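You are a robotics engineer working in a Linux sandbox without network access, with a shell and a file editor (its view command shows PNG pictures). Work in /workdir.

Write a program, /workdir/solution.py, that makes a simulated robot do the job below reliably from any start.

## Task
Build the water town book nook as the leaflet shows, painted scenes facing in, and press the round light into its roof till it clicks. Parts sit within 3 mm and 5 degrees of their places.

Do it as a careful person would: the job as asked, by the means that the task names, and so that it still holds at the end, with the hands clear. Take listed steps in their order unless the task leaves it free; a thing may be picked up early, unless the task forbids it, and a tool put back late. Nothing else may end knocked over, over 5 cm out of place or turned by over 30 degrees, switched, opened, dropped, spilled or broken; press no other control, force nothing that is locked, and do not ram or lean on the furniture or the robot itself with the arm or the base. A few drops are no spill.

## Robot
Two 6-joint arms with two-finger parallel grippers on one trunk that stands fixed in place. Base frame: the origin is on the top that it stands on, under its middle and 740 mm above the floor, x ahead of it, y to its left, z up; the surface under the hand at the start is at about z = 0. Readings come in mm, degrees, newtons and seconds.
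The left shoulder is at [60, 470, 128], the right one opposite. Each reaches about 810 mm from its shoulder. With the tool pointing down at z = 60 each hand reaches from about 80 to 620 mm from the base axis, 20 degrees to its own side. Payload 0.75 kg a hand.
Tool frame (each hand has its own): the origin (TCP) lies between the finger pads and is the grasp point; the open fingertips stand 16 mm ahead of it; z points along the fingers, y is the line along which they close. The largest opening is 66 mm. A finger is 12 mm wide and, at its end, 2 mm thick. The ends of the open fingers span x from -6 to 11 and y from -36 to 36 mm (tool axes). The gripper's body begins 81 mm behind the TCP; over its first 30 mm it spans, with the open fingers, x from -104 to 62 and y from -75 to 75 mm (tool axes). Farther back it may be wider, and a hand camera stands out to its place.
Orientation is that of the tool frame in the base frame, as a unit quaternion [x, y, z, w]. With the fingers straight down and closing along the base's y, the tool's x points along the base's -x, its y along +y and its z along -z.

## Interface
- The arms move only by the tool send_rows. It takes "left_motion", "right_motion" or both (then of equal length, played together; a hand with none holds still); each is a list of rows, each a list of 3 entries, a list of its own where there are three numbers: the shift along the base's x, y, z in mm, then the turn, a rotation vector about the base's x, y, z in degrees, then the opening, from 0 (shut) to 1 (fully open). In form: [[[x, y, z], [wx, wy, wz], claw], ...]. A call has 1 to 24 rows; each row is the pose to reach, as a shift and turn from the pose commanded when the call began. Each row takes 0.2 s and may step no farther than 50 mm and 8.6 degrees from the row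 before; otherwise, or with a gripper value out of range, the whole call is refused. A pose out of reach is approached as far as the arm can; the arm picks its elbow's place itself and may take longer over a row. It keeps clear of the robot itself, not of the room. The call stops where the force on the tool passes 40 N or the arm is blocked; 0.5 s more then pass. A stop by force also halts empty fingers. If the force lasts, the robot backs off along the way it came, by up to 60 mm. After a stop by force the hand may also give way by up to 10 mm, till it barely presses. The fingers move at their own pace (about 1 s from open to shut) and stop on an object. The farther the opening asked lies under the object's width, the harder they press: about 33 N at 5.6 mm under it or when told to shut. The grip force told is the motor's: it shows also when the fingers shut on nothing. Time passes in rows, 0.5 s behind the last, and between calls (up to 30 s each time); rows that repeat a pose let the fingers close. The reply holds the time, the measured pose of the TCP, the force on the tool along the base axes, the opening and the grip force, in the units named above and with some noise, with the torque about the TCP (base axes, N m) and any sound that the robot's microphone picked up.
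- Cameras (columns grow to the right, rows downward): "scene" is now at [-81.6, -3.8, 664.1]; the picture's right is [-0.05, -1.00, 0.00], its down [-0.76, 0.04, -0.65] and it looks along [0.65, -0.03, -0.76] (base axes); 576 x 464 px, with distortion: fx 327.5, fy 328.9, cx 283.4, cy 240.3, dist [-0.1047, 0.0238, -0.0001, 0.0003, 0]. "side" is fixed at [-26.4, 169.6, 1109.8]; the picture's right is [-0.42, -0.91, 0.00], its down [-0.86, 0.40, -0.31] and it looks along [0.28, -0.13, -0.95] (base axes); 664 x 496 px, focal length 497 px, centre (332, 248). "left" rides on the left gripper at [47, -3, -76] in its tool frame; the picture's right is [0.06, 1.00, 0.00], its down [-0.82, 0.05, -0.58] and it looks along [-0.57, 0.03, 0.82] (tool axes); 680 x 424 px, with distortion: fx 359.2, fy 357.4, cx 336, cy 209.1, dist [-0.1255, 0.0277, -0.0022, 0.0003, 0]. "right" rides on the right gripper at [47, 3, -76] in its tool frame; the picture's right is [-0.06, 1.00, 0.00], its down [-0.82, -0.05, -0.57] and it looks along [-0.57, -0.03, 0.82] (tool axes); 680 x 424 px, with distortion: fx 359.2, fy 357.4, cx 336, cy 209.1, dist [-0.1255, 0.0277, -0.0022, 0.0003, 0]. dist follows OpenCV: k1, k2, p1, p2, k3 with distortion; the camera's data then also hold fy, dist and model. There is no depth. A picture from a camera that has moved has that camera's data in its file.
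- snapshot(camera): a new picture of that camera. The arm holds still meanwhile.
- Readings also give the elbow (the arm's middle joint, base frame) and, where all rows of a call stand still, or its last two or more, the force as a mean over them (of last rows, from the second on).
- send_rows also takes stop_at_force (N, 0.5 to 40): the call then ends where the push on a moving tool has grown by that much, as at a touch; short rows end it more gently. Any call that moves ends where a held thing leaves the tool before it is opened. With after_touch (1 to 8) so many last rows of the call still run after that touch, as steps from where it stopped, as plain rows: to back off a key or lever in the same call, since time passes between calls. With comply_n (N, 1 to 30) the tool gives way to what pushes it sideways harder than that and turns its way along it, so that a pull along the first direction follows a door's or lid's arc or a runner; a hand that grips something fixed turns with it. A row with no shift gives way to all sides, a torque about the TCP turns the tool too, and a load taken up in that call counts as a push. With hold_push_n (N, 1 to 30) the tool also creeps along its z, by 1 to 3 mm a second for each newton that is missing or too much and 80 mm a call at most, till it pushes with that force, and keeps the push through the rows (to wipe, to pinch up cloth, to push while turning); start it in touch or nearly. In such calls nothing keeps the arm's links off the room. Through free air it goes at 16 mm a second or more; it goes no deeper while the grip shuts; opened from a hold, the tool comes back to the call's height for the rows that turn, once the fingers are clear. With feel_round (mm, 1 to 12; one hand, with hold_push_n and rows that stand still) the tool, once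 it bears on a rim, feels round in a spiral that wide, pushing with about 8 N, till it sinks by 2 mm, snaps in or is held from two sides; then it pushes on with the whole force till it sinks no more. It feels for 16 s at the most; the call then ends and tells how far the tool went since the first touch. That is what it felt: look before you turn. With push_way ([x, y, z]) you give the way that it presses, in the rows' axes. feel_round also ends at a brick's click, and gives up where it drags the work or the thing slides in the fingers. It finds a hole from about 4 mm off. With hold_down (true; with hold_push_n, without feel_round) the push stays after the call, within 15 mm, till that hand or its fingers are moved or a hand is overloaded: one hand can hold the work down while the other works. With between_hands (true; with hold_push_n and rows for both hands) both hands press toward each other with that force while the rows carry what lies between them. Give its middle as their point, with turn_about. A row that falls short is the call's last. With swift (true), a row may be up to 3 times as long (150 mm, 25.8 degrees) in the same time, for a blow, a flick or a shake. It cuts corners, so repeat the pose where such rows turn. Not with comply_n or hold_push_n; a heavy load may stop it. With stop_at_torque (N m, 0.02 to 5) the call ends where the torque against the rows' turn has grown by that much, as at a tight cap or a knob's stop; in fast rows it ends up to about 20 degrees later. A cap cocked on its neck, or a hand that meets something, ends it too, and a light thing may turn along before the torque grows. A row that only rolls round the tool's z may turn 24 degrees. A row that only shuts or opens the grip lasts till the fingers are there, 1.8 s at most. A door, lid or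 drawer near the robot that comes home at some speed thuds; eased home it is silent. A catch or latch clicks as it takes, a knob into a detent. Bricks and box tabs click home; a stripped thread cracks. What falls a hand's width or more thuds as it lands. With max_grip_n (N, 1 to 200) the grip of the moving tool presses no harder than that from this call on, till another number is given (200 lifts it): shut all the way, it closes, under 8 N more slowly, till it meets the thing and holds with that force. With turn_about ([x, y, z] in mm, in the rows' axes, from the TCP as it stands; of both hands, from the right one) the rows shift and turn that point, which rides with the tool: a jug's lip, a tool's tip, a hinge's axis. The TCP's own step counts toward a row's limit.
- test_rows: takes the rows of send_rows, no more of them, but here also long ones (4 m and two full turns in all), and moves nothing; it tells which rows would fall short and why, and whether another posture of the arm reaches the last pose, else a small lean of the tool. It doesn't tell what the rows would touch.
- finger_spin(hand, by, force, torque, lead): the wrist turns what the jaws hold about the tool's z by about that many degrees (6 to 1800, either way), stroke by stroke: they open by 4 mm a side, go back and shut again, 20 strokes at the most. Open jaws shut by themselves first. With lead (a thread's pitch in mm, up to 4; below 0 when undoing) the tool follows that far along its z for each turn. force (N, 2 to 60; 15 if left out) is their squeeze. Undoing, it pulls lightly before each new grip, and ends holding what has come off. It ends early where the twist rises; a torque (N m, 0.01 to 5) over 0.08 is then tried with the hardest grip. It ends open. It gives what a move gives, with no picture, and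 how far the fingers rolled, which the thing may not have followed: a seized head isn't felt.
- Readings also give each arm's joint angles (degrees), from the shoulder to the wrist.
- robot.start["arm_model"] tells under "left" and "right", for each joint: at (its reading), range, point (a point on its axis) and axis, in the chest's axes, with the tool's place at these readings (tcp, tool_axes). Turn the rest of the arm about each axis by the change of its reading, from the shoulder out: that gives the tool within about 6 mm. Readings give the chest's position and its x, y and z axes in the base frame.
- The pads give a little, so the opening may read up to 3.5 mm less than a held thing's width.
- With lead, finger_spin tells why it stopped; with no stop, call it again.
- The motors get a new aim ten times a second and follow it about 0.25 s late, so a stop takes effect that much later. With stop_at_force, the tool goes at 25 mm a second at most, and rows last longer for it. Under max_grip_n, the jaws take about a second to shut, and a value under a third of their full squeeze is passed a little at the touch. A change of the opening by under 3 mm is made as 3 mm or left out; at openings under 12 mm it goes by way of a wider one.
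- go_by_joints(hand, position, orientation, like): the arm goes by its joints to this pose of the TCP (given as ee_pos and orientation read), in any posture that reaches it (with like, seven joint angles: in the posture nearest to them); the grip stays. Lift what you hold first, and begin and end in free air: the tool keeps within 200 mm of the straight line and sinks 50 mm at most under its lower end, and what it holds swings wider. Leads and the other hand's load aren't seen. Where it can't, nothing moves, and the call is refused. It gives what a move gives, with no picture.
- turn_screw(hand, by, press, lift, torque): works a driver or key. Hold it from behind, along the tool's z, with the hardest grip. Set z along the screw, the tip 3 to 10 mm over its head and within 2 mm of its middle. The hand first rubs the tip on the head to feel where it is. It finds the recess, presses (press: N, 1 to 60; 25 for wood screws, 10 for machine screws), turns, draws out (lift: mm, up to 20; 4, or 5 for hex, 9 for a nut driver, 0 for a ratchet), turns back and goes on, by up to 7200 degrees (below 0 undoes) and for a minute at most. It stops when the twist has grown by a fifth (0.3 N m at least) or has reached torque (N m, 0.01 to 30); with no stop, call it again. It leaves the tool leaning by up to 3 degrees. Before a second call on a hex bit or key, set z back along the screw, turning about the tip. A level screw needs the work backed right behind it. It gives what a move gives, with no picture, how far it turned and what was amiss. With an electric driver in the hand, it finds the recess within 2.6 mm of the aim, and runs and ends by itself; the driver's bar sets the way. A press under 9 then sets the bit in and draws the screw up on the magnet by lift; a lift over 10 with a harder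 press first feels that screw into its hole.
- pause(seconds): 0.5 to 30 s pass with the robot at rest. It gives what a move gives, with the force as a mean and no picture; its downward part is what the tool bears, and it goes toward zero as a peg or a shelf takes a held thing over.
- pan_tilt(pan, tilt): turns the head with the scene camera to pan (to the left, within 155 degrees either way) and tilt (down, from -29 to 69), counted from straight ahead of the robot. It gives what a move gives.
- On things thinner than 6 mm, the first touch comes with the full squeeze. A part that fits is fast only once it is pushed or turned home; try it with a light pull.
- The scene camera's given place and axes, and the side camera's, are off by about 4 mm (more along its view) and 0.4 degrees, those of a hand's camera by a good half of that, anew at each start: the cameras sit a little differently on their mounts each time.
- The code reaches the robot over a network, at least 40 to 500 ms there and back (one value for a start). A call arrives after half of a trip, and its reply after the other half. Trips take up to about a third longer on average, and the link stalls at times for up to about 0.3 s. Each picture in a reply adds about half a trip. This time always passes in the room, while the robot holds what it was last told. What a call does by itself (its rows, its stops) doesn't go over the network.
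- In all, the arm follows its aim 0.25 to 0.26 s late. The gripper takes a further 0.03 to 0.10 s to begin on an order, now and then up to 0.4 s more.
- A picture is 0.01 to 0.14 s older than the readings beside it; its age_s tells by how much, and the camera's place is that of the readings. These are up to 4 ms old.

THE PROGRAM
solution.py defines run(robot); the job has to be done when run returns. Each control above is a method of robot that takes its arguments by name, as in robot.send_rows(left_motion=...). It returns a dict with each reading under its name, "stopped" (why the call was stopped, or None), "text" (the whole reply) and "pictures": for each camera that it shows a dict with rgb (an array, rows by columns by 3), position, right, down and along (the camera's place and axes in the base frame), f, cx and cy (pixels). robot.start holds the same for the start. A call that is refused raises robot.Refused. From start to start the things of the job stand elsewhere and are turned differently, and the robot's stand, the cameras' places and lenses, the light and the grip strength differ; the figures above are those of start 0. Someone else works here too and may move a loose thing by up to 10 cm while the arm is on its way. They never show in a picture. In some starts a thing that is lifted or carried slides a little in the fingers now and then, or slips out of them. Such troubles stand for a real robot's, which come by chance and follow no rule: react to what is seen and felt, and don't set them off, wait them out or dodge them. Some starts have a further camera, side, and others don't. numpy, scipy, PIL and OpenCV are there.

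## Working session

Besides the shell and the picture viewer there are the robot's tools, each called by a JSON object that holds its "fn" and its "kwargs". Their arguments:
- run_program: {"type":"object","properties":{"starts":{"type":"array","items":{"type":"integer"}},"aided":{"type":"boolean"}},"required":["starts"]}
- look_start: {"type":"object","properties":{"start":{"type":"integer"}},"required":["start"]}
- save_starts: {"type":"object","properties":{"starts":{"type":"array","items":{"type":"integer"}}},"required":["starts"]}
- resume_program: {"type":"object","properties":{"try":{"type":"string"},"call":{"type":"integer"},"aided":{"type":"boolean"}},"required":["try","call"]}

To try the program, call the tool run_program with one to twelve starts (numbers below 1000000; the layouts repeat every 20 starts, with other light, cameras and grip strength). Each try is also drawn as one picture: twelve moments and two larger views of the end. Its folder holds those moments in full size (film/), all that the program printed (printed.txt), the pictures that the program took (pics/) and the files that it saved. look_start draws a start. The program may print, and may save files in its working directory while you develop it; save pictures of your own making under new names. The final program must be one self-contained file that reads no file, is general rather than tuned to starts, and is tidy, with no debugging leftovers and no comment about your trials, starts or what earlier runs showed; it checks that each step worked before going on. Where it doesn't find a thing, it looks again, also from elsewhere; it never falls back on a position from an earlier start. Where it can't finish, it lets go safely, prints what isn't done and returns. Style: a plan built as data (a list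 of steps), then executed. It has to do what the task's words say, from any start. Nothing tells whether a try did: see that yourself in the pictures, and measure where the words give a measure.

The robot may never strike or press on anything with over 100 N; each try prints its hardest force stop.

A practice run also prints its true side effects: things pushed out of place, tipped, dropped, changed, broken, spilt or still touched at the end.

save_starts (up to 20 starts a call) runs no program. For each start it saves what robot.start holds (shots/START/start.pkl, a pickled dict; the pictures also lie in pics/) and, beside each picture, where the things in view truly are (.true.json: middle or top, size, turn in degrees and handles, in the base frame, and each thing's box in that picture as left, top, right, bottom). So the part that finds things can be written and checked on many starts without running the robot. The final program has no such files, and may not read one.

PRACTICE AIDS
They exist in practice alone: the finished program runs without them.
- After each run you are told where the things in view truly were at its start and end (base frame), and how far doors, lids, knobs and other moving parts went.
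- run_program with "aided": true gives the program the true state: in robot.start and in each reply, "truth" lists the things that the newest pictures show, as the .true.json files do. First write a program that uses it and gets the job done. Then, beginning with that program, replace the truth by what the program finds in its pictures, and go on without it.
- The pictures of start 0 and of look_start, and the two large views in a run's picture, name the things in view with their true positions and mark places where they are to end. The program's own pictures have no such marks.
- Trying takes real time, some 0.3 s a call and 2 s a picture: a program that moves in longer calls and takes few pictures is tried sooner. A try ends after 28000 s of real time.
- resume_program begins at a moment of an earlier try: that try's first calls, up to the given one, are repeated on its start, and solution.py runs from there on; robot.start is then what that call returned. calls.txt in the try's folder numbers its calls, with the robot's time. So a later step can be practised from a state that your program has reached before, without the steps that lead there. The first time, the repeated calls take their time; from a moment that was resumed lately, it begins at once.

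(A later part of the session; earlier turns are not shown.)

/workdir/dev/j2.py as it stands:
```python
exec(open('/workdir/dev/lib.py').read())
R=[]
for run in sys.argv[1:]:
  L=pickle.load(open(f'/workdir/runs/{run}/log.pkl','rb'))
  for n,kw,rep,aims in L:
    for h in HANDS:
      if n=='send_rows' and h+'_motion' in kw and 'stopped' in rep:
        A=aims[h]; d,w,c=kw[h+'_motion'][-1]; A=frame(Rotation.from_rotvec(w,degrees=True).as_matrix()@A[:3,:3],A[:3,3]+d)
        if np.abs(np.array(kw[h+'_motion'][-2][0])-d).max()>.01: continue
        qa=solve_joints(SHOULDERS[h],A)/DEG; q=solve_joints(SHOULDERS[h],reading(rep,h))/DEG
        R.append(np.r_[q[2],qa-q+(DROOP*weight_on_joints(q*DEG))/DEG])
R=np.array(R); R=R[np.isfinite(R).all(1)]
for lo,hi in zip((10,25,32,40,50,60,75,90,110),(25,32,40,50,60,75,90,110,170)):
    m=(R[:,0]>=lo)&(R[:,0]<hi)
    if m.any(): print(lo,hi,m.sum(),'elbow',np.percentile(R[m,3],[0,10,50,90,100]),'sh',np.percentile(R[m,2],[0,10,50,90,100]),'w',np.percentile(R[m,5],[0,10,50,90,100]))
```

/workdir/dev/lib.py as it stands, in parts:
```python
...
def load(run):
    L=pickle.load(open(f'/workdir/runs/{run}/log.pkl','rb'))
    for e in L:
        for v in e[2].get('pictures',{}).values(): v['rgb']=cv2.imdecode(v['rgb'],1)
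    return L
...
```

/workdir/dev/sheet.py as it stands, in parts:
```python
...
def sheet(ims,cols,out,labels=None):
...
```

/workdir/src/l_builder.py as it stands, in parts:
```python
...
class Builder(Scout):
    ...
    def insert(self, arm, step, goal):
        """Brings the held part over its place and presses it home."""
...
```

```bash
cd /workdir && sed -i "s/if np.abs(np.array(kw\[h+'_motion'\]\[-2\]/if len(kw[h+'_motion'])<2 or np.abs(np.array(kw[h+'_motion'][-2]/" dev/j2.py; python dev/j2.py 007_start{0,1,2,3,4,5} 008_start{3,4,19} | sed 's/  */ /g'; python - <<'E'
import pickle
L=pickle.load(open('/workdir/runs/008_start3/log.pkl','rb'))
for k in range(118,136):
    n,kw,r,_=L[k]
    if 'left_ee_pos' in r: print(k,r['clock'],r['left_ee_pos'],r['left_orientation'],r['left_joint angles'],[round(x,1) for x in kw['left_motion'][-1][0]+kw['left_motion'][-1][1]] if 'left_motion' in kw else '',len(kw.get('left_motion',[])))
print(L[126][2]['text'][-400:])
E
```

```text
10 25 37 elbow [-6.91 -4.04 -1.92 1.5 2.62] sh [-1.25 -0.38 1.19 2.08 2.9 ] w [-1.93 -0.83 1.11 2.15 4.01]
25 32 8 elbow [-2.45 -1.9 -0.1 0.25 0.37] sh [-0.87 -0.08 0.37 1.57 1.71] w [-0.41 -0.31 -0. 1.22 1.25]
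32 40 7 elbow [-0.75 -0.62 -0.09 0.1 0.28] sh [0.24 0.27 0.51 0.73 0.86] w [-0.4 -0.19 -0.03 0.05 0.12]
40 50 12 elbow [-0.97 -0.62 0.01 0.28 0.43] sh [-0.94 -0.81 0.31 0.59 0.93] w [-0.68 -0.39 0. 0.26 0.43]
50 60 22 elbow [-1.1 -0.6 -0.32 0.35 0.56] sh [-1.04 -0.72 0.65 0.79 1.07] w [-0.4 -0.13 0.07 0.22 0.28]
60 75 27 elbow [-0.89 -0.48 0.1 0.29 0.8 ] sh [-0.81 -0.53 0.44 0.9 2.92] w [-1.58 -0.24 -0. 0.26 0.34]
75 90 32 elbow [-0.92 -0.75 -0.32 0.2 0.61] sh [-0.85 -0.54 0.55 0.8 0.96] w [-0.54 -0.23 -0.01 0.24 0.45]
90 110 119 elbow [-1.19 -0.57 0.04 0.52 0.77] sh [-0.78 -0.52 -0.15 0.5 0.88] w [-0.47 -0.29 -0.04 0.18 0.43]
110 170 67 elbow [-0.8 -0.53 0.32 0.6 0.9 ] sh [-0.73 -0.55 -0.24 0.33 0.49] w [-0.61 -0.26 -0.01 0.23 0.53]
118 303.7 [375.9, -63.3, 134.8] [0.7, 0.698, -0.09, 0.123] [57.1, 50.4, 0.0, 29.6, 7.1, 84.1, -32.9]  0
119 309.9 [376.0, -62.8, 133.5] [0.7, 0.698, -0.089, 0.121] [57.1, 50.5, 0.0, 29.6, 7.1, 84.0, -32.9]  0
120 312.9 [376.1, -62.9, 132.9] [0.7, 0.698, -0.089, 0.121] [57.0, 50.5, 0.0, 29.7, 7.1, 84.0, -33.0]  0
121 314.2 [376.1, -62.9, 132.7] [0.7, 0.698, -0.089, 0.121] [57.0, 50.6, 0.0, 29.7, 7.1, 84.0, -33.0]  0
124 317.2 [374.9, -62.6, 119.2] [0.705, 0.697, -0.087, 0.1] [57.0, 53.8, 0.0, 25.6, 7.4, 87.2, -33.1] [-0.6, -0.6, -13.5, 1.7, 1.3, -0.5] 5
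125 318.9 [377.0, -66.1, 123.1] [0.704, 0.697, -0.089, 0.105] [57.0, 56.6, 0.0, 19.6, 7.4, 89.9, -32.7] [1.3, -2.0, 0.4, -0.4, -0.0, 0.8] 4
126 320.3 [376.2, -64.7, 113.4] [0.701, 0.7, -0.088, 0.098] [57.0, 55.6, 0.0, 23.2, 7.4, 88.0, -32.5] [0.4, 1.2, -3.6, 0.6, 0.2, 0.3] 3
127 321.9 [377.2, -65.0, 124.8] [0.702, 0.699, -0.087, 0.103] [57.0, 57.1, 0.0, 18.2, 7.3, 90.9, -32.2] [0.2, 0.1, 6.2, -0.3, -0.3, -0.1] 4
128 323.4 [376.8, -65.4, 118.4] [0.702, 0.7, -0.088, 0.098] [57.0, 57.6, 0.0, 18.4, 7.5, 90.9, -32.2] [-0.9, -0.9, -5.1, 0.2, 0.5, -0.0] 3
129 324.9 [376.4, -64.7, 112.6] [0.703, 0.699, -0.087, 0.096] [57.0, 56.4, 0.0, 21.8, 7.4, 88.9, -32.6] [0.3, -0.4, -2.8, 0.1, -0.1, -0.7] 3
130 326.3 [377.7, -66.8, 122.3] [0.704, 0.697, -0.089, 0.105] [57.0, 58.2, 0.0, 16.4, 7.5, 91.4, -32.6] [0.3, -0.5, 3.0, -0.3, -0.2, -0.0] 3
131 327.9 [376.2, -65.1, 109.1] [0.704, 0.699, -0.088, 0.093] [57.0, 57.3, 0.0, 20.8, 7.6, 89.4, -32.7] [-0.7, 1.0, -6.7, 0.8, 0.7, 0.6] 4
132 329.6 [377.5, -65.5, 115.2] [0.7, 0.702, -0.087, 0.097] [57.0, 58.7, 0.0, 16.8, 7.3, 91.6, -32.0] [1.3, 0.3, 6.4, -0.3, -0.6, 0.3] 4
133 331.0 [377.0, -65.3, 109.4] [0.703, 0.7, -0.086, 0.091] [57.0, 58.2, 0.0, 18.7, 7.4, 90.6, -32.4] [-1.0, -0.5, 0.5, -0.1, 0.0, -0.9] 3
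134 332.6 [377.2, -65.7, 114.7] [0.702, 0.701, -0.086, 0.096] [57.0, 59.0, 0.0, 16.2, 7.4, 91.9, -32.1] [0.1, -0.3, 6.3, -0.5, -0.1, 0.6] 4
135 333.9 [377.3, -65.7, 114.8] [0.702, 0.701, -0.086, 0.096] [57.0, 59.0, 0.0, 16.2, 7.4, 91.9, -32.1]  0
an force: [0.41, -0.25, 2.51]
right_torque: [-0.01, 0.06, 0.04]
right_gripper_width: 65.9
right_grip_force: 0.1
right_joint angles: [24.7, 1.4, 0.0, 125.3, 84.1, 49.7, 63.3]
right_elbow: [121.0, -442.0, 427.1]
left joints allow a turn about the tool's z of: [140.0, -200.0]
chest position: [0.0, -0.2, 128.1]
chest axes: [[1.0, 0.0, 0.0], [0.0, 1.0, 0.0], [0.0, 0.0, 1.0]]
head pan, tilt: [0.0, 51.9]
```

```bash
cd /workdir && cat > dev/ov.py <<'E'
import sys,cv2,numpy as np
# ov.py run:n,n,n run:n ... -> v/a.png (rows packed to 1320 px)
tiles=[]
for a in sys.argv[1:]:
    run,ns=a.split(':')
    for n in ns.split(','):
        im=cv2.imread(f'/workdir/runs/{run}/o{int(n):03d}.jpg'); tiles+=[im[:,k:k+330] for k in range(0,im.shape[1],330)]
sys.path.insert(0,'/workdir/dev'); from sheet import sheet
sheet(tiles,4,'/workdir/v/a.png')
E
python dev/ov.py 008_start3:1,2,3,4,5,6,7,8 008_start4:1,2,3
```

```text
(no output)
```

```bash
cd /workdir; ls; wc -l src/*.py dev/*.py
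```

```text
dev
pics
runs
shots
solution.py
src
start0
v
    92 src/a_geom.py
    51 src/b_kin.py
   124 src/c_shape.py
   255 src/d_kit.py
   247 src/e_vision.py
    56 src/f_body.py
   118 src/g_room.py
   292 src/h_arm.py
   185 src/i_eyes.py
   147 src/j_skills.py
    89 src/k_grips.py
   235 src/l_builder.py
    25 src/m_plan.py
     7 dev/build.py
    13 dev/col.py
    11 dev/crop.py
    15 dev/e1.py
     7 dev/e2.py
    21 dev/f1.py
    12 dev/f2.py
    25 dev/g1.py
     4 dev/g2.py
     8 dev/g3.py
     8 dev/g4.py
    12 dev/j1.py
    15 dev/j2.py
    23 dev/k1.py
    14 dev/k2.py
    22 dev/k3.py
    24 dev/k4.py
    77 dev/lib.py
     6 dev/m1.py
    23 dev/m2.py
    36 dev/m3.py
    24 dev/m4.py
    24 dev/m5.py
    40 dev/m6.py
    25 dev/m7.py
    15 dev/m8.py
    21 dev/m9.py
    76 dev/mfit.py
    49 dev/mock.py
     6 dev/names.py
     9 dev/ov.py
     7 dev/pal0.py
    28 dev/rec.py
    16 dev/sheet.py
    15 dev/t1.py
    14 dev/t2.py
    11 dev/t3.py
    27 dev/t4.py
    54 dev/trace.py
    17 dev/truth.py
     8 dev/tt.py
   100 dev/x2.py
    54 dev/xlib.py
  2939 total
```

View /workdir/v/a.png

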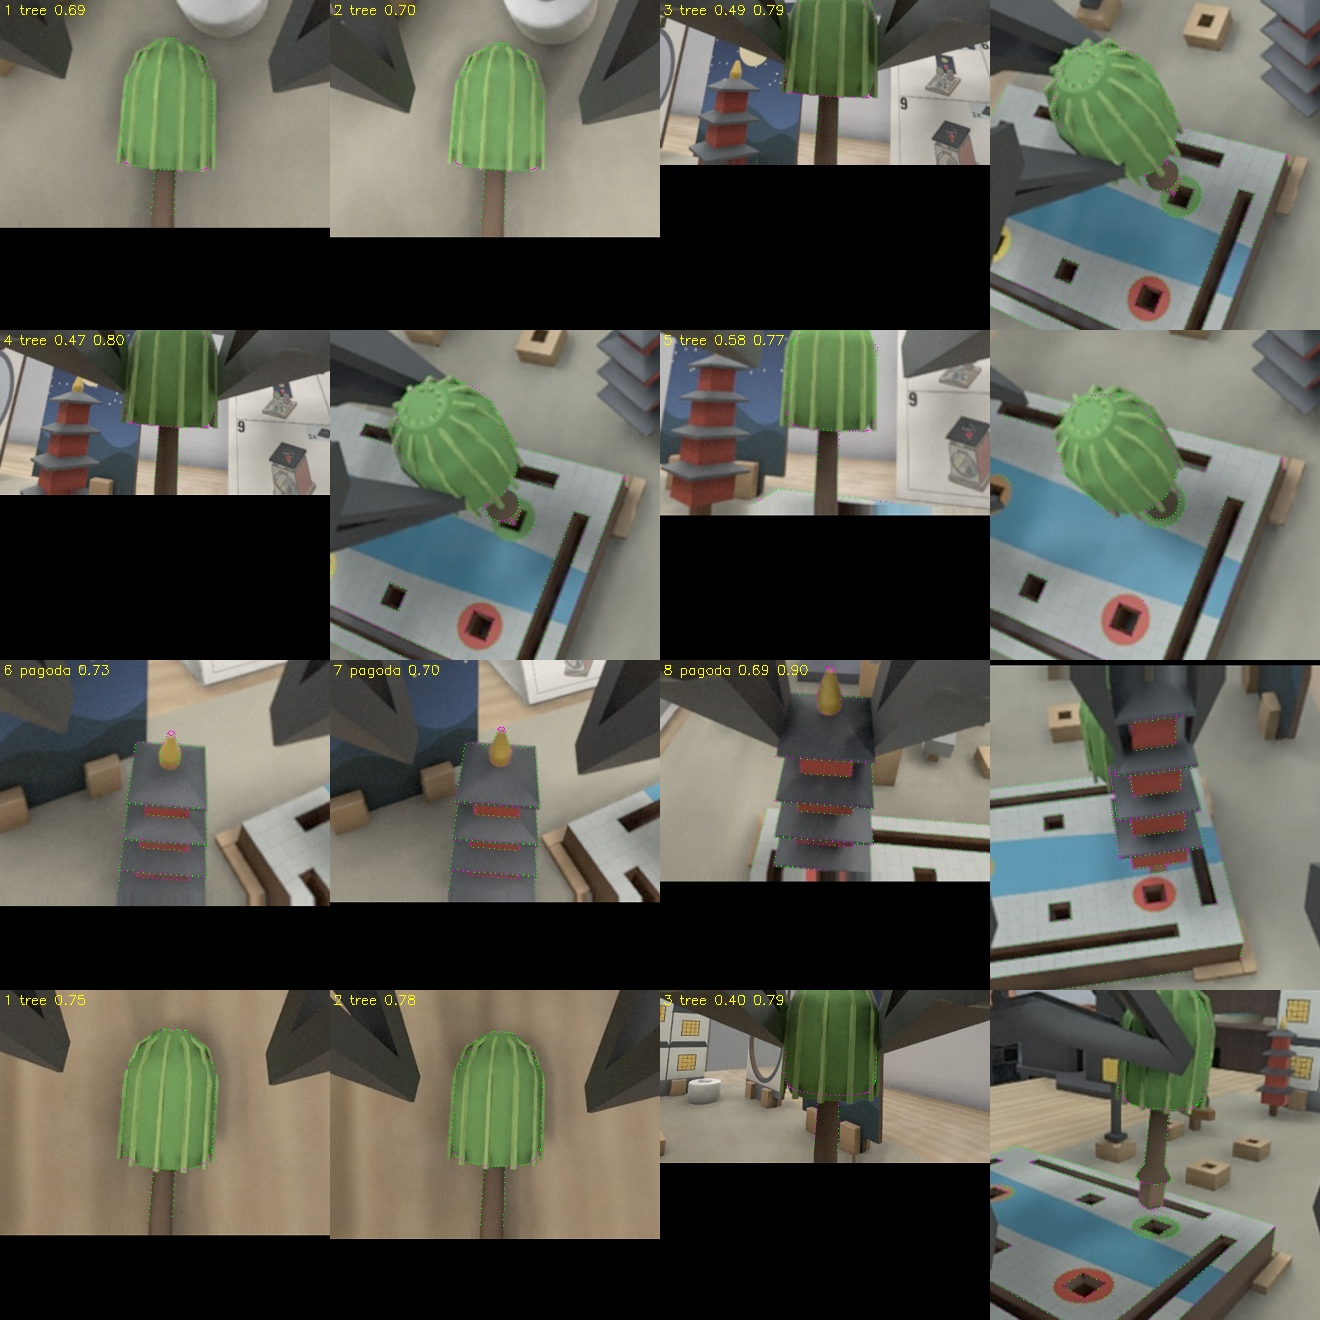

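```bash
cd /workdir; cat src/a_geom.py src/b_kin.py src/c_shape.py src/d_kit.py
```

```text
"""Builds the water town book nook. Lengths are in mm, poses are 4 x 4 matrices."""
import contextlib
import functools
import itertools
from dataclasses import dataclass, field

import cv2
import numpy as np
from scipy.linalg import block_diag
from scipy.ndimage import maximum_filter
from scipy.sparse.csgraph import dijkstra
from scipy.spatial import ConvexHull
from scipy.spatial.transform import Rotation

DEG = np.pi / 180
HANDS = ("left", "right")
OTHER = {"left": "right", "right": "left"}
RNG = np.random.default_rng(1)


class Trouble(Exception):
    """A step did not work."""


class Stopped(Trouble):
    """A move ended early."""


# ------------------------------------------------------------------ poses

def frame(rotation=np.eye(3), position=(0, 0, 0)):
    pose = np.eye(4)
    pose[:3, :3] = rotation
    pose[:3, 3] = position
    return pose


def shift(x=0, y=0, z=0):
    return frame(position=(x, y, z))


def spin(axis, angle):
    """Rotation matrices about a coordinate axis, for one angle or an array of them (radians)."""
    i = "xyz".index(axis)
    j, k = (i + 1) % 3, (i + 2) % 3
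    matrix = np.zeros(np.shape(angle) + (3, 3))
    matrix[..., i, i] = 1
    matrix[..., j, j] = matrix[..., k, k] = np.cos(angle)
    matrix[..., k, j] = np.sin(angle)
    matrix[..., j, k] = -np.sin(angle)
    return matrix


def turn(axis, degrees):
    return frame(spin(axis, degrees * DEG))


def inv(pose):
    return frame(pose[:3, :3].T, -pose[:3, :3].T @ pose[:3, 3])


def apply(pose, points):
    return np.asarray(points) @ pose[:3, :3].T + pose[:3, 3]


def unit(vectors):
    return vectors / np.maximum(np.linalg.norm(vectors, axis=-1, keepdims=True), 1e-9)


def nudge(six):
    """The pose of a shift and a rotation vector."""
    return frame(cv2.Rodrigues(np.asarray(six[3:], float))[0], six[:3])


def as_six(pose):
    return np.r_[pose[:3, 3], Rotation.from_matrix(pose[:3, :3]).as_rotvec()]


def gap(a, b):
    """How far two poses lie apart, in mm and in degrees."""
    six = as_six(inv(a) @ b)
    return np.linalg.norm(six[:3]), np.linalg.norm(six[3:]) / DEG


def blend(a, b, share):
    return a @ nudge(share * as_six(inv(a) @ b))


def heading(pose):
    return np.arctan2(pose[1, 0] - pose[0, 1], pose[0, 0] + pose[1, 1]) / DEG


# ------------------------------------------------------------------ the arms' kinematics

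UPPER_ARM = np.array([60.0, 0, 300])
FOREARM, HAND_LENGTH = 300.0, 199.7
JOINT_LOW = np.array([-170, -95, 10, -168, 14, -168]) * DEG
JOINT_HIGH = np.array([170, 66, 165, 168, 121, 168]) * DEG
DOWN = turn("y", 180)


def chain(shoulder, joints):
    """Frames of upper arm, forearm, wrist link and tool, for an array of joint angles."""
    q = np.moveaxis(np.asarray(joints), -1, 0)
    upper = spin("z", q[0]) @ spin("y", q[1])
    fore = upper @ spin("y", q[2])
    link = fore @ spin("z", q[3]) @ spin("y", q[4])
    elbow = shoulder + upper @ UPPER_ARM
    wrist = elbow + FOREARM * fore[..., 2]
    tip = wrist + HAND_LENGTH * link[..., 2]
    poses = np.zeros((4,) + q[0].shape + (4, 4))
    poses[..., 3, 3] = 1
    for pose, rotation, position in zip(poses, (upper, fore, link, link @ spin("z", q[5])),
                                        (shoulder, elbow, wrist, tip)):
        pose[..., :3, :3] = rotation
        pose[..., :3, 3] = position
    return poses


def solve_joints(shoulder, tools):
    """Joint angles for an array of tool poses; not a number where the wrist is out of reach."""
    wrist = tools[..., :3, 3] - HAND_LENGTH * tools[..., :3, 2] - shoulder
    x, y, z = np.moveaxis(wrist, -1, 0)
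    reach, upper = np.linalg.norm(wrist, axis=-1), np.linalg.norm(UPPER_ARM)
    slope = np.arctan2(np.hypot(x, y), z)
    with np.errstate(invalid="ignore"):
        rise = np.arccos((upper**2 + reach**2 - FOREARM**2) / (2 * upper * reach))
        fall = np.arccos((FOREARM**2 + reach**2 - upper**2) / (2 * FOREARM * reach))
    waist = np.arctan2(y, x)
    lift = slope - rise - np.arctan2(UPPER_ARM[0], UPPER_ARM[2])
    rest = np.swapaxes(spin("z", waist) @ spin("y", slope + fall), -1, -2) @ tools[..., :3, :3]
    return np.stack([waist, lift, slope + fall - lift,
                     np.arctan2(rest[..., 1, 2], rest[..., 0, 2]),
                     np.arccos(np.clip(rest[..., 2, 2], -1, 1)),
                     np.arctan2(rest[..., 2, 1], -rest[..., 2, 0])], axis=-1)


def joint_room(joints):
    """Degrees left to the nearest end of a joint's working range."""
    room = np.minimum(joints - JOINT_LOW, JOINT_HIGH - joints).min(axis=-1) / DEG
    return np.nan_to_num(room, nan=-99)


# ------------------------------------------------------------------ shapes

def block(x, y, z):
    """Corners of a box. Each extent is a (from, to) pair, or a width about zero."""
    spans = [s if np.ndim(s) else (-s / 2, s / 2) for s in (x, y, z)]
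    return np.array(list(itertools.product(*spans)), float)


def circle(radius, z, sides=32, at=(0, 0)):
    angles = np.arange(sides) * 2 * np.pi / sides
    return np.c_[at[0] + radius * np.cos(angles), at[1] + radius * np.sin(angles), np.full(sides, z)]


def turned(profile, sides=32, at=(0, 0)):
    """Corners of a round body, from (radius, height) pairs."""
    return np.vstack([circle(radius, z, sides, at) for radius, z in profile])


def tapered(profile, at=(0, 0)):
    """Corners of a square body, from (width, height) pairs."""
    return np.vstack([block(width, width, (z, z)) for width, z in profile]) + (*at, 0)


def slab(outline, thickness):
    """Corners of a sheet that lies across the x axis, from (y, z) pairs."""
    return np.array([(x, y, z) for x in (-thickness / 2, thickness / 2) for y, z in outline], float)


def mirrored(outline):
    return list(outline) + [(-y, z) for y, z in reversed(outline)]


def rectangle(x, y, z):
    """Outline of a flat box, corner after corner."""
    corners = np.unique(block(x, y, z), axis=0)
    return corners[[0, 1, 3, 2]]


def hull_of(corners):
    """Face planes (normal, offset) and edges (two ends, two faces) of a convex body."""
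    hull = ConvexHull(corners)
    _, first, face = np.unique(np.round(hull.equations * (300, 300, 300, 10)), axis=0,
                               return_index=True, return_inverse=True)
    edges = [(*np.delete(simplex, k), face[i], face[j])
             for i, simplex in enumerate(hull.simplices) for k, j in enumerate(hull.neighbors[i])
             if face[i] < face[j]]
    return hull.equations[first], np.array(edges)


class Shape:
    """Convex solids, with points along all the edges that a camera may see.

    A solid is (corners, colour). A coat (facing, from height, colour) repaints the faces that look
    one way. A mark is a flat figure on a face: (outline, facing, colour inside, colour around).
    """

    def __init__(self, solids, marks=(), coats=(), spacing=2.0):
        self.solids = [corners for corners, _ in solids]
        self.corners = np.vstack(self.solids)
        self.middle = (self.corners.min(0) + self.corners.max(0)) / 2
        self.half = self.corners.max(0) - self.middle
        self.radius = np.linalg.norm(self.corners - self.middle, axis=1).max()
        hulls = [hull_of(corners) for corners in self.solids]
        self.planes = np.vstack([planes for planes, _ in hulls])
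        self.starts = np.cumsum([0] + [len(planes) for planes, _ in hulls[:-1]])
        paints = np.array([PAINT[colour] for _, colour in solids])
        lines = [(corners[a], corners[b], planes[[f, g], :3], corners.mean(0), paints[[k, k]], k)
                 for k, (corners, (planes, edges)) in enumerate(zip(self.solids, hulls))
                 for a, b, f, g in edges]
        lines += [(a, b, [facing, facing], outline.mean(0), [PAINT[inside], PAINT[around]], -1)
                  for outline, facing, inside, around in marks
                  for a, b in zip(outline, np.roll(outline, 1, axis=0))]
        a, b, faces, within, colours, owner = (np.array(column) for column in zip(*lines))
        length = np.linalg.norm(b - a, axis=1)
        count = np.ceil(length / spacing).astype(int)
        line = np.repeat(np.arange(len(a)), count)
        share = np.concatenate([(np.arange(n) + 0.5) / n for n in count])
        points = a[line] + share[:, None] * (b - a)[line]
        twins = (paints == colours[line, :1]) & (np.arange(len(solids)) != owner[line, None])
        seam = np.zeros(len(line), bool)
        for one, two in (faces[line].swapaxes(0, 1), faces[line, ::-1].swapaxes(0, 1)):
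            seam |= (((self.depths(points + 0.2 * one - 0.3 * two) < 0) & twins).any(1)
                     & (self.depths(points + 0.2 * one + 0.3 * two) > 0).all(1))
        keep = (~seam | (owner[line] < 0)) & (self.depths(points) > -0.3).all(1)
        line, self.points = line[keep], points[keep]
        self.along, self.length = unit(b - a)[line], (length / count)[line]
        self.faces, self.within, self.colours = faces[line], within[line], colours[line]
        self.marked = owner[line] < 0
        self.sharp = (self.faces[:, 0] * self.faces[:, 1]).sum(1) < 0.6
        self.widths = np.full(self.colours.shape, 1e6)
        for facing, height, colour in coats:
            covered = (self.points[:, 2] >= height) & ~self.marked
            coated = (self.faces @ facing > 0.99) & covered[:, None]
            self.colours[coated] = PAINT[colour]
            self.widths[coated[:, ::-1]] = np.ptp(self.corners @ facing)

    def depths(self, points):
        """How far each point lies outside each solid (below zero: inside)."""
        heights = points @ self.planes[:, :3].T + self.planes[:, 3]
        return np.maximum.reduceat(heights, self.starts, axis=1)

    def distances(self, points, care):
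        """At least how far each point is from the shape; coarse beyond the distances cared for."""
        distance = np.linalg.norm(np.maximum(np.abs(points - self.middle) - self.half, 0), axis=1)
        near = distance < care
        exact = self.depths(points[near]).min(1)
        distance[near] = np.where(exact < 0, exact, np.maximum(exact, distance[near]))
        return distance

    def hides(self, eye, points, swell=0.0):
        """Which points lie behind this shape, seen from the eye."""
        rays = points - eye
        towards = self.middle - eye
        nearest = np.clip(rays @ towards / (rays**2).sum(1), 0, 1)
        hidden = np.linalg.norm(nearest[:, None] * rays - towards, axis=1) < self.radius + swell + 1
        slope = (rays[hidden] @ self.planes[:, :3].T).astype(np.float32)
        slope[np.abs(slope) < 1e-6] = 1e-6
        cross = (swell - self.planes[:, 3] - self.planes[:, :3] @ eye).astype(np.float32) / slope
        enter = np.maximum.reduceat(np.where(slope < 0, cross, 0), self.starts, axis=1)
        leave = np.minimum.reduceat(np.where(slope > 0, cross, 1), self.starts, axis=1)
        hidden[hidden] = (np.maximum(enter, 0) < np.minimum(leave, 1)).any(1)
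        return hidden


# ------------------------------------------------------------------ the kit

# Each paint as it looks lit and shaded, in a picture balanced on the plinth's paving.
PALETTE = {
    "any": ((255, 255, 255), (9, 9, 9)),
    "paving": ((185, 186, 180), (120, 120, 115)),
    "canal": ((85, 155, 190), (55, 105, 130)),
    "dark": ((75, 58, 48), (22, 16, 12)),
    "green": ((115, 174, 90), (75, 115, 58)),
    "red": ((200, 76, 66), (100, 30, 26)),
    "orange": ((175, 125, 80), (115, 80, 50)),
    "yellow": ((255, 225, 105), (165, 143, 65)),
    "hull": ((140, 102, 78), (62, 44, 28)),
    "slate": ((90, 92, 96), (30, 30, 30)),
    "ply": ((108, 88, 74), (48, 37, 28)),
    "birch": ((205, 180, 132), (112, 94, 64)),
    "pine": ((180, 145, 108), (80, 58, 35)),
    "gold": ((205, 168, 62), (135, 108, 42)),
    "leaf": ((112, 160, 80), (40, 68, 26)),
    "bark": ((95, 75, 62), (42, 31, 22)),
    "white": ((235, 235, 232), (95, 93, 86)),
    "grey": ((135, 140, 145), (80, 84, 88)),
    "night": ((52, 65, 98), (26, 30, 48)),
    "stone": ((158, 160, 160), (80, 78, 72)),
    "lacquer": ((145, 45, 38), (60, 20, 16)),
    "beam": ((106, 84, 76), (48, 32, 25)),
    "roof": ((95, 99, 110), (30, 31, 35)),
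    "ring": ((78, 80, 86), (15, 16, 19)),
    "board": ((160, 152, 132), (95, 90, 77)),
    "table": ((185, 160, 128), (112, 94, 72)),
    "finger": ((80, 80, 80), (14, 14, 14)),
    "jade": ((55, 110, 80), (25, 60, 40)),
    "brick": ((135, 95, 68), (68, 48, 35)),
    "plaster": ((184, 180, 171), (95, 93, 88)),
    "moon": ((195, 190, 145), (120, 115, 85)),
    "hill": ((40, 55, 62), (20, 27, 28)),
    "paper": ((215, 209, 200), (135, 130, 124)),
}
PAINT = {name: index for index, name in enumerate(PALETTE)}
COLOURS = np.array(list(PALETTE.values()), np.float32) / 255

UP, FRONT, BACK = np.array([(0, 0, 1), (-1, 0, 0), (1, 0, 0)])
BOARD_TOP, PLINTH_TOP, PEG, PANEL_TOP = 9, 31, 14, 150
HOLES = {"green": (47, 26), "red": (52, -27), "orange": (-40, 4), "yellow": (-46, -31)}
BRIDGE_X, END_SLOT, SIDE_SLOT = 4, 78, 50
END_CLIPS = [shift(155, y, BOARD_TOP - PLINTH_TOP) for y in (135, 285)]
WALL_CLIPS = [shift(x, y, BOARD_TOP - PLINTH_TOP) @ turn("z", 90) for x, y in ((30, 385), (40, -385))]


def plinth_shape():
    """The plinth. Its frame is the middle of its top, with x towards the far end of the canal."""
    marks = []
    for side in (-1, 1):
        marks += [(rectangle(8.2, 76.6, 0) + (side * END_SLOT, 0, 0), UP, "dark", "any"),
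                  (rectangle(121.2, 8.2, 0) + (0, side * SIDE_SLOT, 0), UP, "dark", "paving"),
                  (rectangle(11.25, 11.25, 0) + (BRIDGE_X, side * 30, 0), UP, "dark", "paving")]
    for colour, at in HOLES.items():
        marks += [(rectangle(11.25, 11.25, 0) + (*at, 0), UP, "dark", colour),
                  (circle(11.1, 0, 24, at), UP, colour, "any")]
    return Shape([(block(180, 124, (-22, 0)), "dark")], marks, [(UP, -1, "paving")], spacing=3)


def board_shape():
    """The board that the plinth is let into, with its holders, in the plinth's frame."""
    holders = [((22, 22, 12), at) for at in
               [(15, 135), (15, 205), (-65, 135), (-65, 205), (-70, -125), (-70, -185)]]
    for side in (-1, 1):
        holders += [((24, 6, 47), (20, -155 + 50 * side)),
                    ((22, 16, 18), (155, 135 + 26 * side)), ((22, 16, 18), (155, 285 + 26 * side)),
                    ((16, 22, 18), (30 + 42 * side, 385)), ((16, 22, 18), (40 + 42 * side, -385)),
                    ((30, 138, 6), (82 * side, 0))]
    top = BOARD_TOP - PLINTH_TOP
    solids = [(block(x, y, (top, top + z)) + (*at, 0), "pine") for (x, y, z), at in holders]
    return Shape([(block((-110, 190), 840, (-PLINTH_TOP, top)), "board")] + solids, spacing=5)


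def leaflet_shape(side=((0, 0), (0, 4), (148, 265), (152, 265), (193, 0))):
    """The leaflet on its stand; its frame is the middle of its lower edge."""
    return Shape([(np.array([(x, y, z) for x, z in side for y in (-210, 210)], float), "paper")], spacing=6)


def peg(colour="ply", at=(0, 0)):
    return tapered([(8, 0), (8, PEG)], at), colour


def pagoda_shape():
    solids = [peg(), (turned([(3.2, 87), (3.2, 93), (1, 100)], 12), "gold")]
    for tier in range(4):
        z, room, eave = PEG + 17.9 * tier, 24.2 - 3.3 * tier, 34.6 - 2.86 * tier
        ridge = (room - 3.3, z + 16.7) if tier < 3 else (7, 87)
        solids += [(tapered([(room, max(z - 1.2, PEG)), (room, z + 12.5)]), "lacquer"),
                   (tapered([(eave, z + 12.5), (eave, z + 13.3), ridge]), "slate")]
    return Shape(solids)


def tree_shape():
    return Shape([peg("pine"), (turned([(8, PEG), (4.6, 19.2)], 16), "bark"),
                  (turned([(4.6, 19.2), (3.85, 48.5)], 16), "bark"),
                  (turned([(15.5, 48.5), (17.5, 52), (17.3, 80), (11.6, 90), (4.5, 96)], 24), "leaf")])


def bridge_shape():
    angles = np.radians([0, 22.5, 45, 67.5, 90])
    arch = np.c_[18 * np.cos(angles), PEG + 20 * np.sin(angles)]
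    deck = np.c_[arch[:, 0], np.interp(arch[:, 0], (13, 40), (46, 28))]
    pieces = [[arch[0], (40, PEG), (40, 28), deck[0]]]
    pieces += [[*arch[k:k + 2], *deck[k:k + 2]] for k in range(4)]
    solids = [(slab(np.array(piece) * (side, 1), 20), "stone") for piece in pieces for side in (-1, 1)]
    return Shape(solids + [peg(at=(0, -30)), peg(at=(0, 30))])


def boat_shape():
    hull = np.vstack([block(44, 8, (PEG, 23)), block(20, 18, (PEG, 23))])
    canopy = slab(mirrored([(8, 23), (8, 30.2), (5.2, 35), (2, 37)]), 18)
    return Shape([peg(), (hull, "hull"), (canopy, "slate")])


def lamp_shape():
    tiers = [(12.8, PEG, 18.3, "slate"), (5.5, 18.3, 59.3, "slate"), (14, 59.3, 75, "gold"), (14.2, 75, 78, "slate")]
    return Shape([peg()] + [(block(width, width, (low, high)), colour) for width, low, high, colour in tiers])


def ring_on_face(radius, height):
    return circle(radius, -2.5, 40)[:, [2, 0, 1]] + (0, 0, height)


def end_panel_shape(marks, coats):
    """Sky or gate. A panel stands across the x axis, with its painted face towards -x."""
    solids = [(block(5, 73.5, (0, PEG)), "ply"), (block(5, 105, (PEG, 164)), "ply")]
    return Shape(solids, marks, coats + [(BACK, 0, "birch")], spacing=3)


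def wall_shape(houses, back):
    solids = [(block(5, 118, (0, PEG)), "ply"), (block(5, 150, (PEG, 152)), "ply")]
    top = np.array([(75, 152), (75, 164), (6.6, 164), (4.4, 161), (4.4, 152)])
    solids += [(slab(top * (side, 1), 5), "ply") for side in (-1, 1)]
    coats = [(FRONT, 0, "slate"), (FRONT, 25, houses), (FRONT, 125, "night"), (BACK, 0, back)]
    return Shape(solids, (), coats, spacing=3)


def beam_shape():
    solids = [(block(8, 105, (32.3, 44)), "beam"), (slab(mirrored([(43, 26.4), (47, 32.3)]), 8), "beam")]
    lantern = [(3, 0), (7.5, 4.5), (7.5, 13.5), (3, 18)]
    return Shape(solids + [(turned(lantern, 16, (0, y)), "red") for y in (-26, 0, 26)])


def roof_shape():
    return Shape([(block(175, 119, (0, 14)), "roof"), (turned([(25, 14), (25, 28)]), "ring")],
                 [(circle(20.5, 28), UP, "any", "ring")], spacing=3)


def light_shape():
    return Shape([(turned([(18, 0), (20, 2), (20, 24.3), (18.3, 26)]), "white")],
                 [(circle(9.1, 26), UP, "grey", "white")])


@dataclass
class Grip:
    """A way to take a part: the fingers close on a point, along the y axis turned by each of the turns."""
    point: tuple
    width: float
    turns: tuple = (90, 270)
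    leans: tuple = tuple(range(0, 71, 10))
    reaches: tuple = (8,)
    penalty: float = 0.0

    def poses(self):
        """The tool's poses in the part's frame, and what speaks against each."""
        return [(shift(*self.point) @ turn("z", about) @ turn("y", lean) @ DOWN @ turn("z", flip)
                 @ shift(-PAD_MIDDLE, 0, reach - FINGER_TIP), self.penalty + (self.reaches[0] - reach) / 4)
                for about in self.turns for lean in self.leans for flip in (0, 180) for reach in self.reaches
                if lean or not flip]


@dataclass(eq=False)
class Part:
    """A part of the kit: how it looks, where it belongs, and where it was last seen."""
    name: str
    shape: Shape
    keys: tuple  # its main paints
    place: np.ndarray = None  # in the plinth's frame
    turns: tuple = (0,)  # turns about its upright axis that make no difference
    grips: tuple = ()
    rests: tuple = (np.eye(4),)  # the ways it may lie on the table
    tips: tuple = ((0, 0, 0),)  # the points that have to meet their holes
    depth: float = PEG
    aside: tuple = (0, 0)  # it comes down this far beside its place, clear of its neighbours
    sign: Shape = None  # the piece of it that has its main paints, if not all of it
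    clips: tuple = ()  # the board's clips that can hold it, in the plinth's frame
    sure: float = 0.53  # the share of its edges that have to show for it to count as found
    pose: np.ndarray = None
    state: str = "loose"

    @property
    def tip(self):
        return np.mean(self.tips, axis=0)

    def goals(self, plinth):
        return [plinth.pose @ self.place @ turn("z", about) for about in self.turns]


def kit():
    """The parts, by name."""
    def at(x, y, z=-PEG, about=0):
        return shift(x, y, z) @ turn("z", about)

    half, quarters, round_about = (0, 180), (0, 90, 180, 270), tuple(range(0, 360, 15))
    upright, steep = np.eye(4), tuple(range(0, 91, 10))
    end_grips = [Grip((0, y, 156), 5, reaches=(10,), penalty=abs(y) / 15) for y in (0, -15, 15)]
    wall_grips = [Grip((0, y, 152), 5, reaches=(12,), penalty=abs(y) / 15) for y in (0, -18, 18)]
    end_tips, wall_tips = [((0, -y, 0), (0, y, 0)) for y in (36, 59)]
    sky = end_panel_shape([(ring_on_face(18.8, 118.5), FRONT, "moon", "night")],
                          [(FRONT, 0, "hill"), (FRONT, 50, "night")])
    gate = end_panel_shape([(ring_on_face(51.4, 88), FRONT, "slate", "plaster"),
                            (ring_on_face(45.3, 88), FRONT, "any", "slate")],
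                           [(FRONT, 0, "slate"), (FRONT, 22, "plaster")])
    parts = [
        Part("plinth", plinth_shape(), ("canal",), np.eye(4), state="placed",
             sign=Shape([(block(176, (-15, 19), (-4, 0)), "canal")])),
        Part("leaflet", leaflet_shape(), ("paper",), sign=leaflet_shape([(0, 0), (8, 0), (60, 108), (68, 108)]),
             sure=0.72),
        Part("tree", tree_shape(), ("leaf", "bark"), at(*HOLES["green"]), quarters,
             [Grip((0, 0, 66), 35, round_about, tuple(range(0, 131, 10)), (7, 3))],
             [turn("y", 90) @ turn("z", roll) for roll in (0, 30, 60)] + [upright]),
        Part("pagoda", pagoda_shape(), ("lacquer", "slate"), at(*HOLES["red"]), quarters,
             [Grip((0, 0, 80.5), 26, quarters, steep, (10,))], [upright, turn("y", 94.6)]),
        Part("bridge", bridge_shape(), ("stone",), at(BRIDGE_X, 0), half,
             [Grip((0, y, 41), 20, leans=steep, reaches=(6,), penalty=abs(y) / 8) for y in (0, -6, 6)],
             [upright, turn("y", 90)], ((0, -30, 0), (0, 30, 0))),
        Part("boat", boat_shape(), ("hull", "slate"), at(*HOLES["orange"]), half,
             [Grip((0, 0, 24), 18, half, reaches=(6,)), Grip((0, 0, 19), 44, leans=tuple(range(0, 91, 5)), reaches=(4, 2))],
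             [upright, turn("x", 90)]),
        Part("lamp", lamp_shape(), ("gold", "slate"), at(*HOLES["yellow"]), quarters,
             [Grip((0, 0, 68), 14, quarters, steep, (8, 4))], [upright, turn("y", 90)]),
        Part("sky", sky, ("night", "hill", "moon"), at(END_SLOT, 0), grips=end_grips, tips=end_tips, aside=(8, 0),
             clips=END_CLIPS),
        Part("green wall", wall_shape("plaster", "jade"), ("plaster", "night", "gold", "jade"), at(0, SIDE_SLOT, about=90),
             grips=wall_grips, tips=wall_tips, aside=(-8, 8), clips=WALL_CLIPS),
        Part("red wall", wall_shape("brick", "lacquer"), ("brick", "night", "gold", "lacquer"), at(0, -SIDE_SLOT, about=-90),
             grips=wall_grips, tips=wall_tips, aside=(-8, -8), clips=WALL_CLIPS),
        Part("gate", gate, ("plaster", "slate"), at(-END_SLOT, 0), grips=end_grips,
             tips=end_tips, aside=(-10, 0), clips=END_CLIPS,
             sign=Shape([(block(5, 105, (PEG, 45)), "plaster"), (block(5, 105, (132, 164)), "plaster")])),
        Part("beam", beam_shape(), ("beam", "red"), at(0, 0, PANEL_TOP - 44), half,
             [Grip((0, 0, 37), 8, leans=steep)], [upright, turn("y", 96)],
             ((0, -50, 32), (0, 50, 32)), depth=12),
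        Part("roof", roof_shape(), ("roof",), at(0, 0, PANEL_TOP - 8), half,
             [Grip((0, 0, 23), 50, round_about, reaches=(6, 3))],
             tips=[(x, y, 0) for x in (-80, 80) for y in (-52, 52)], depth=8),
        Part("light", light_shape(), ("white", "grey"), at(0, 0, PANEL_TOP + 6), round_about,
             [Grip((0, 0, 22), 40, round_about, reaches=(5, 2))], [upright, turn("x", 180), turn("x", 90)]),
    ]
    return {part.name: part for part in parts}
```

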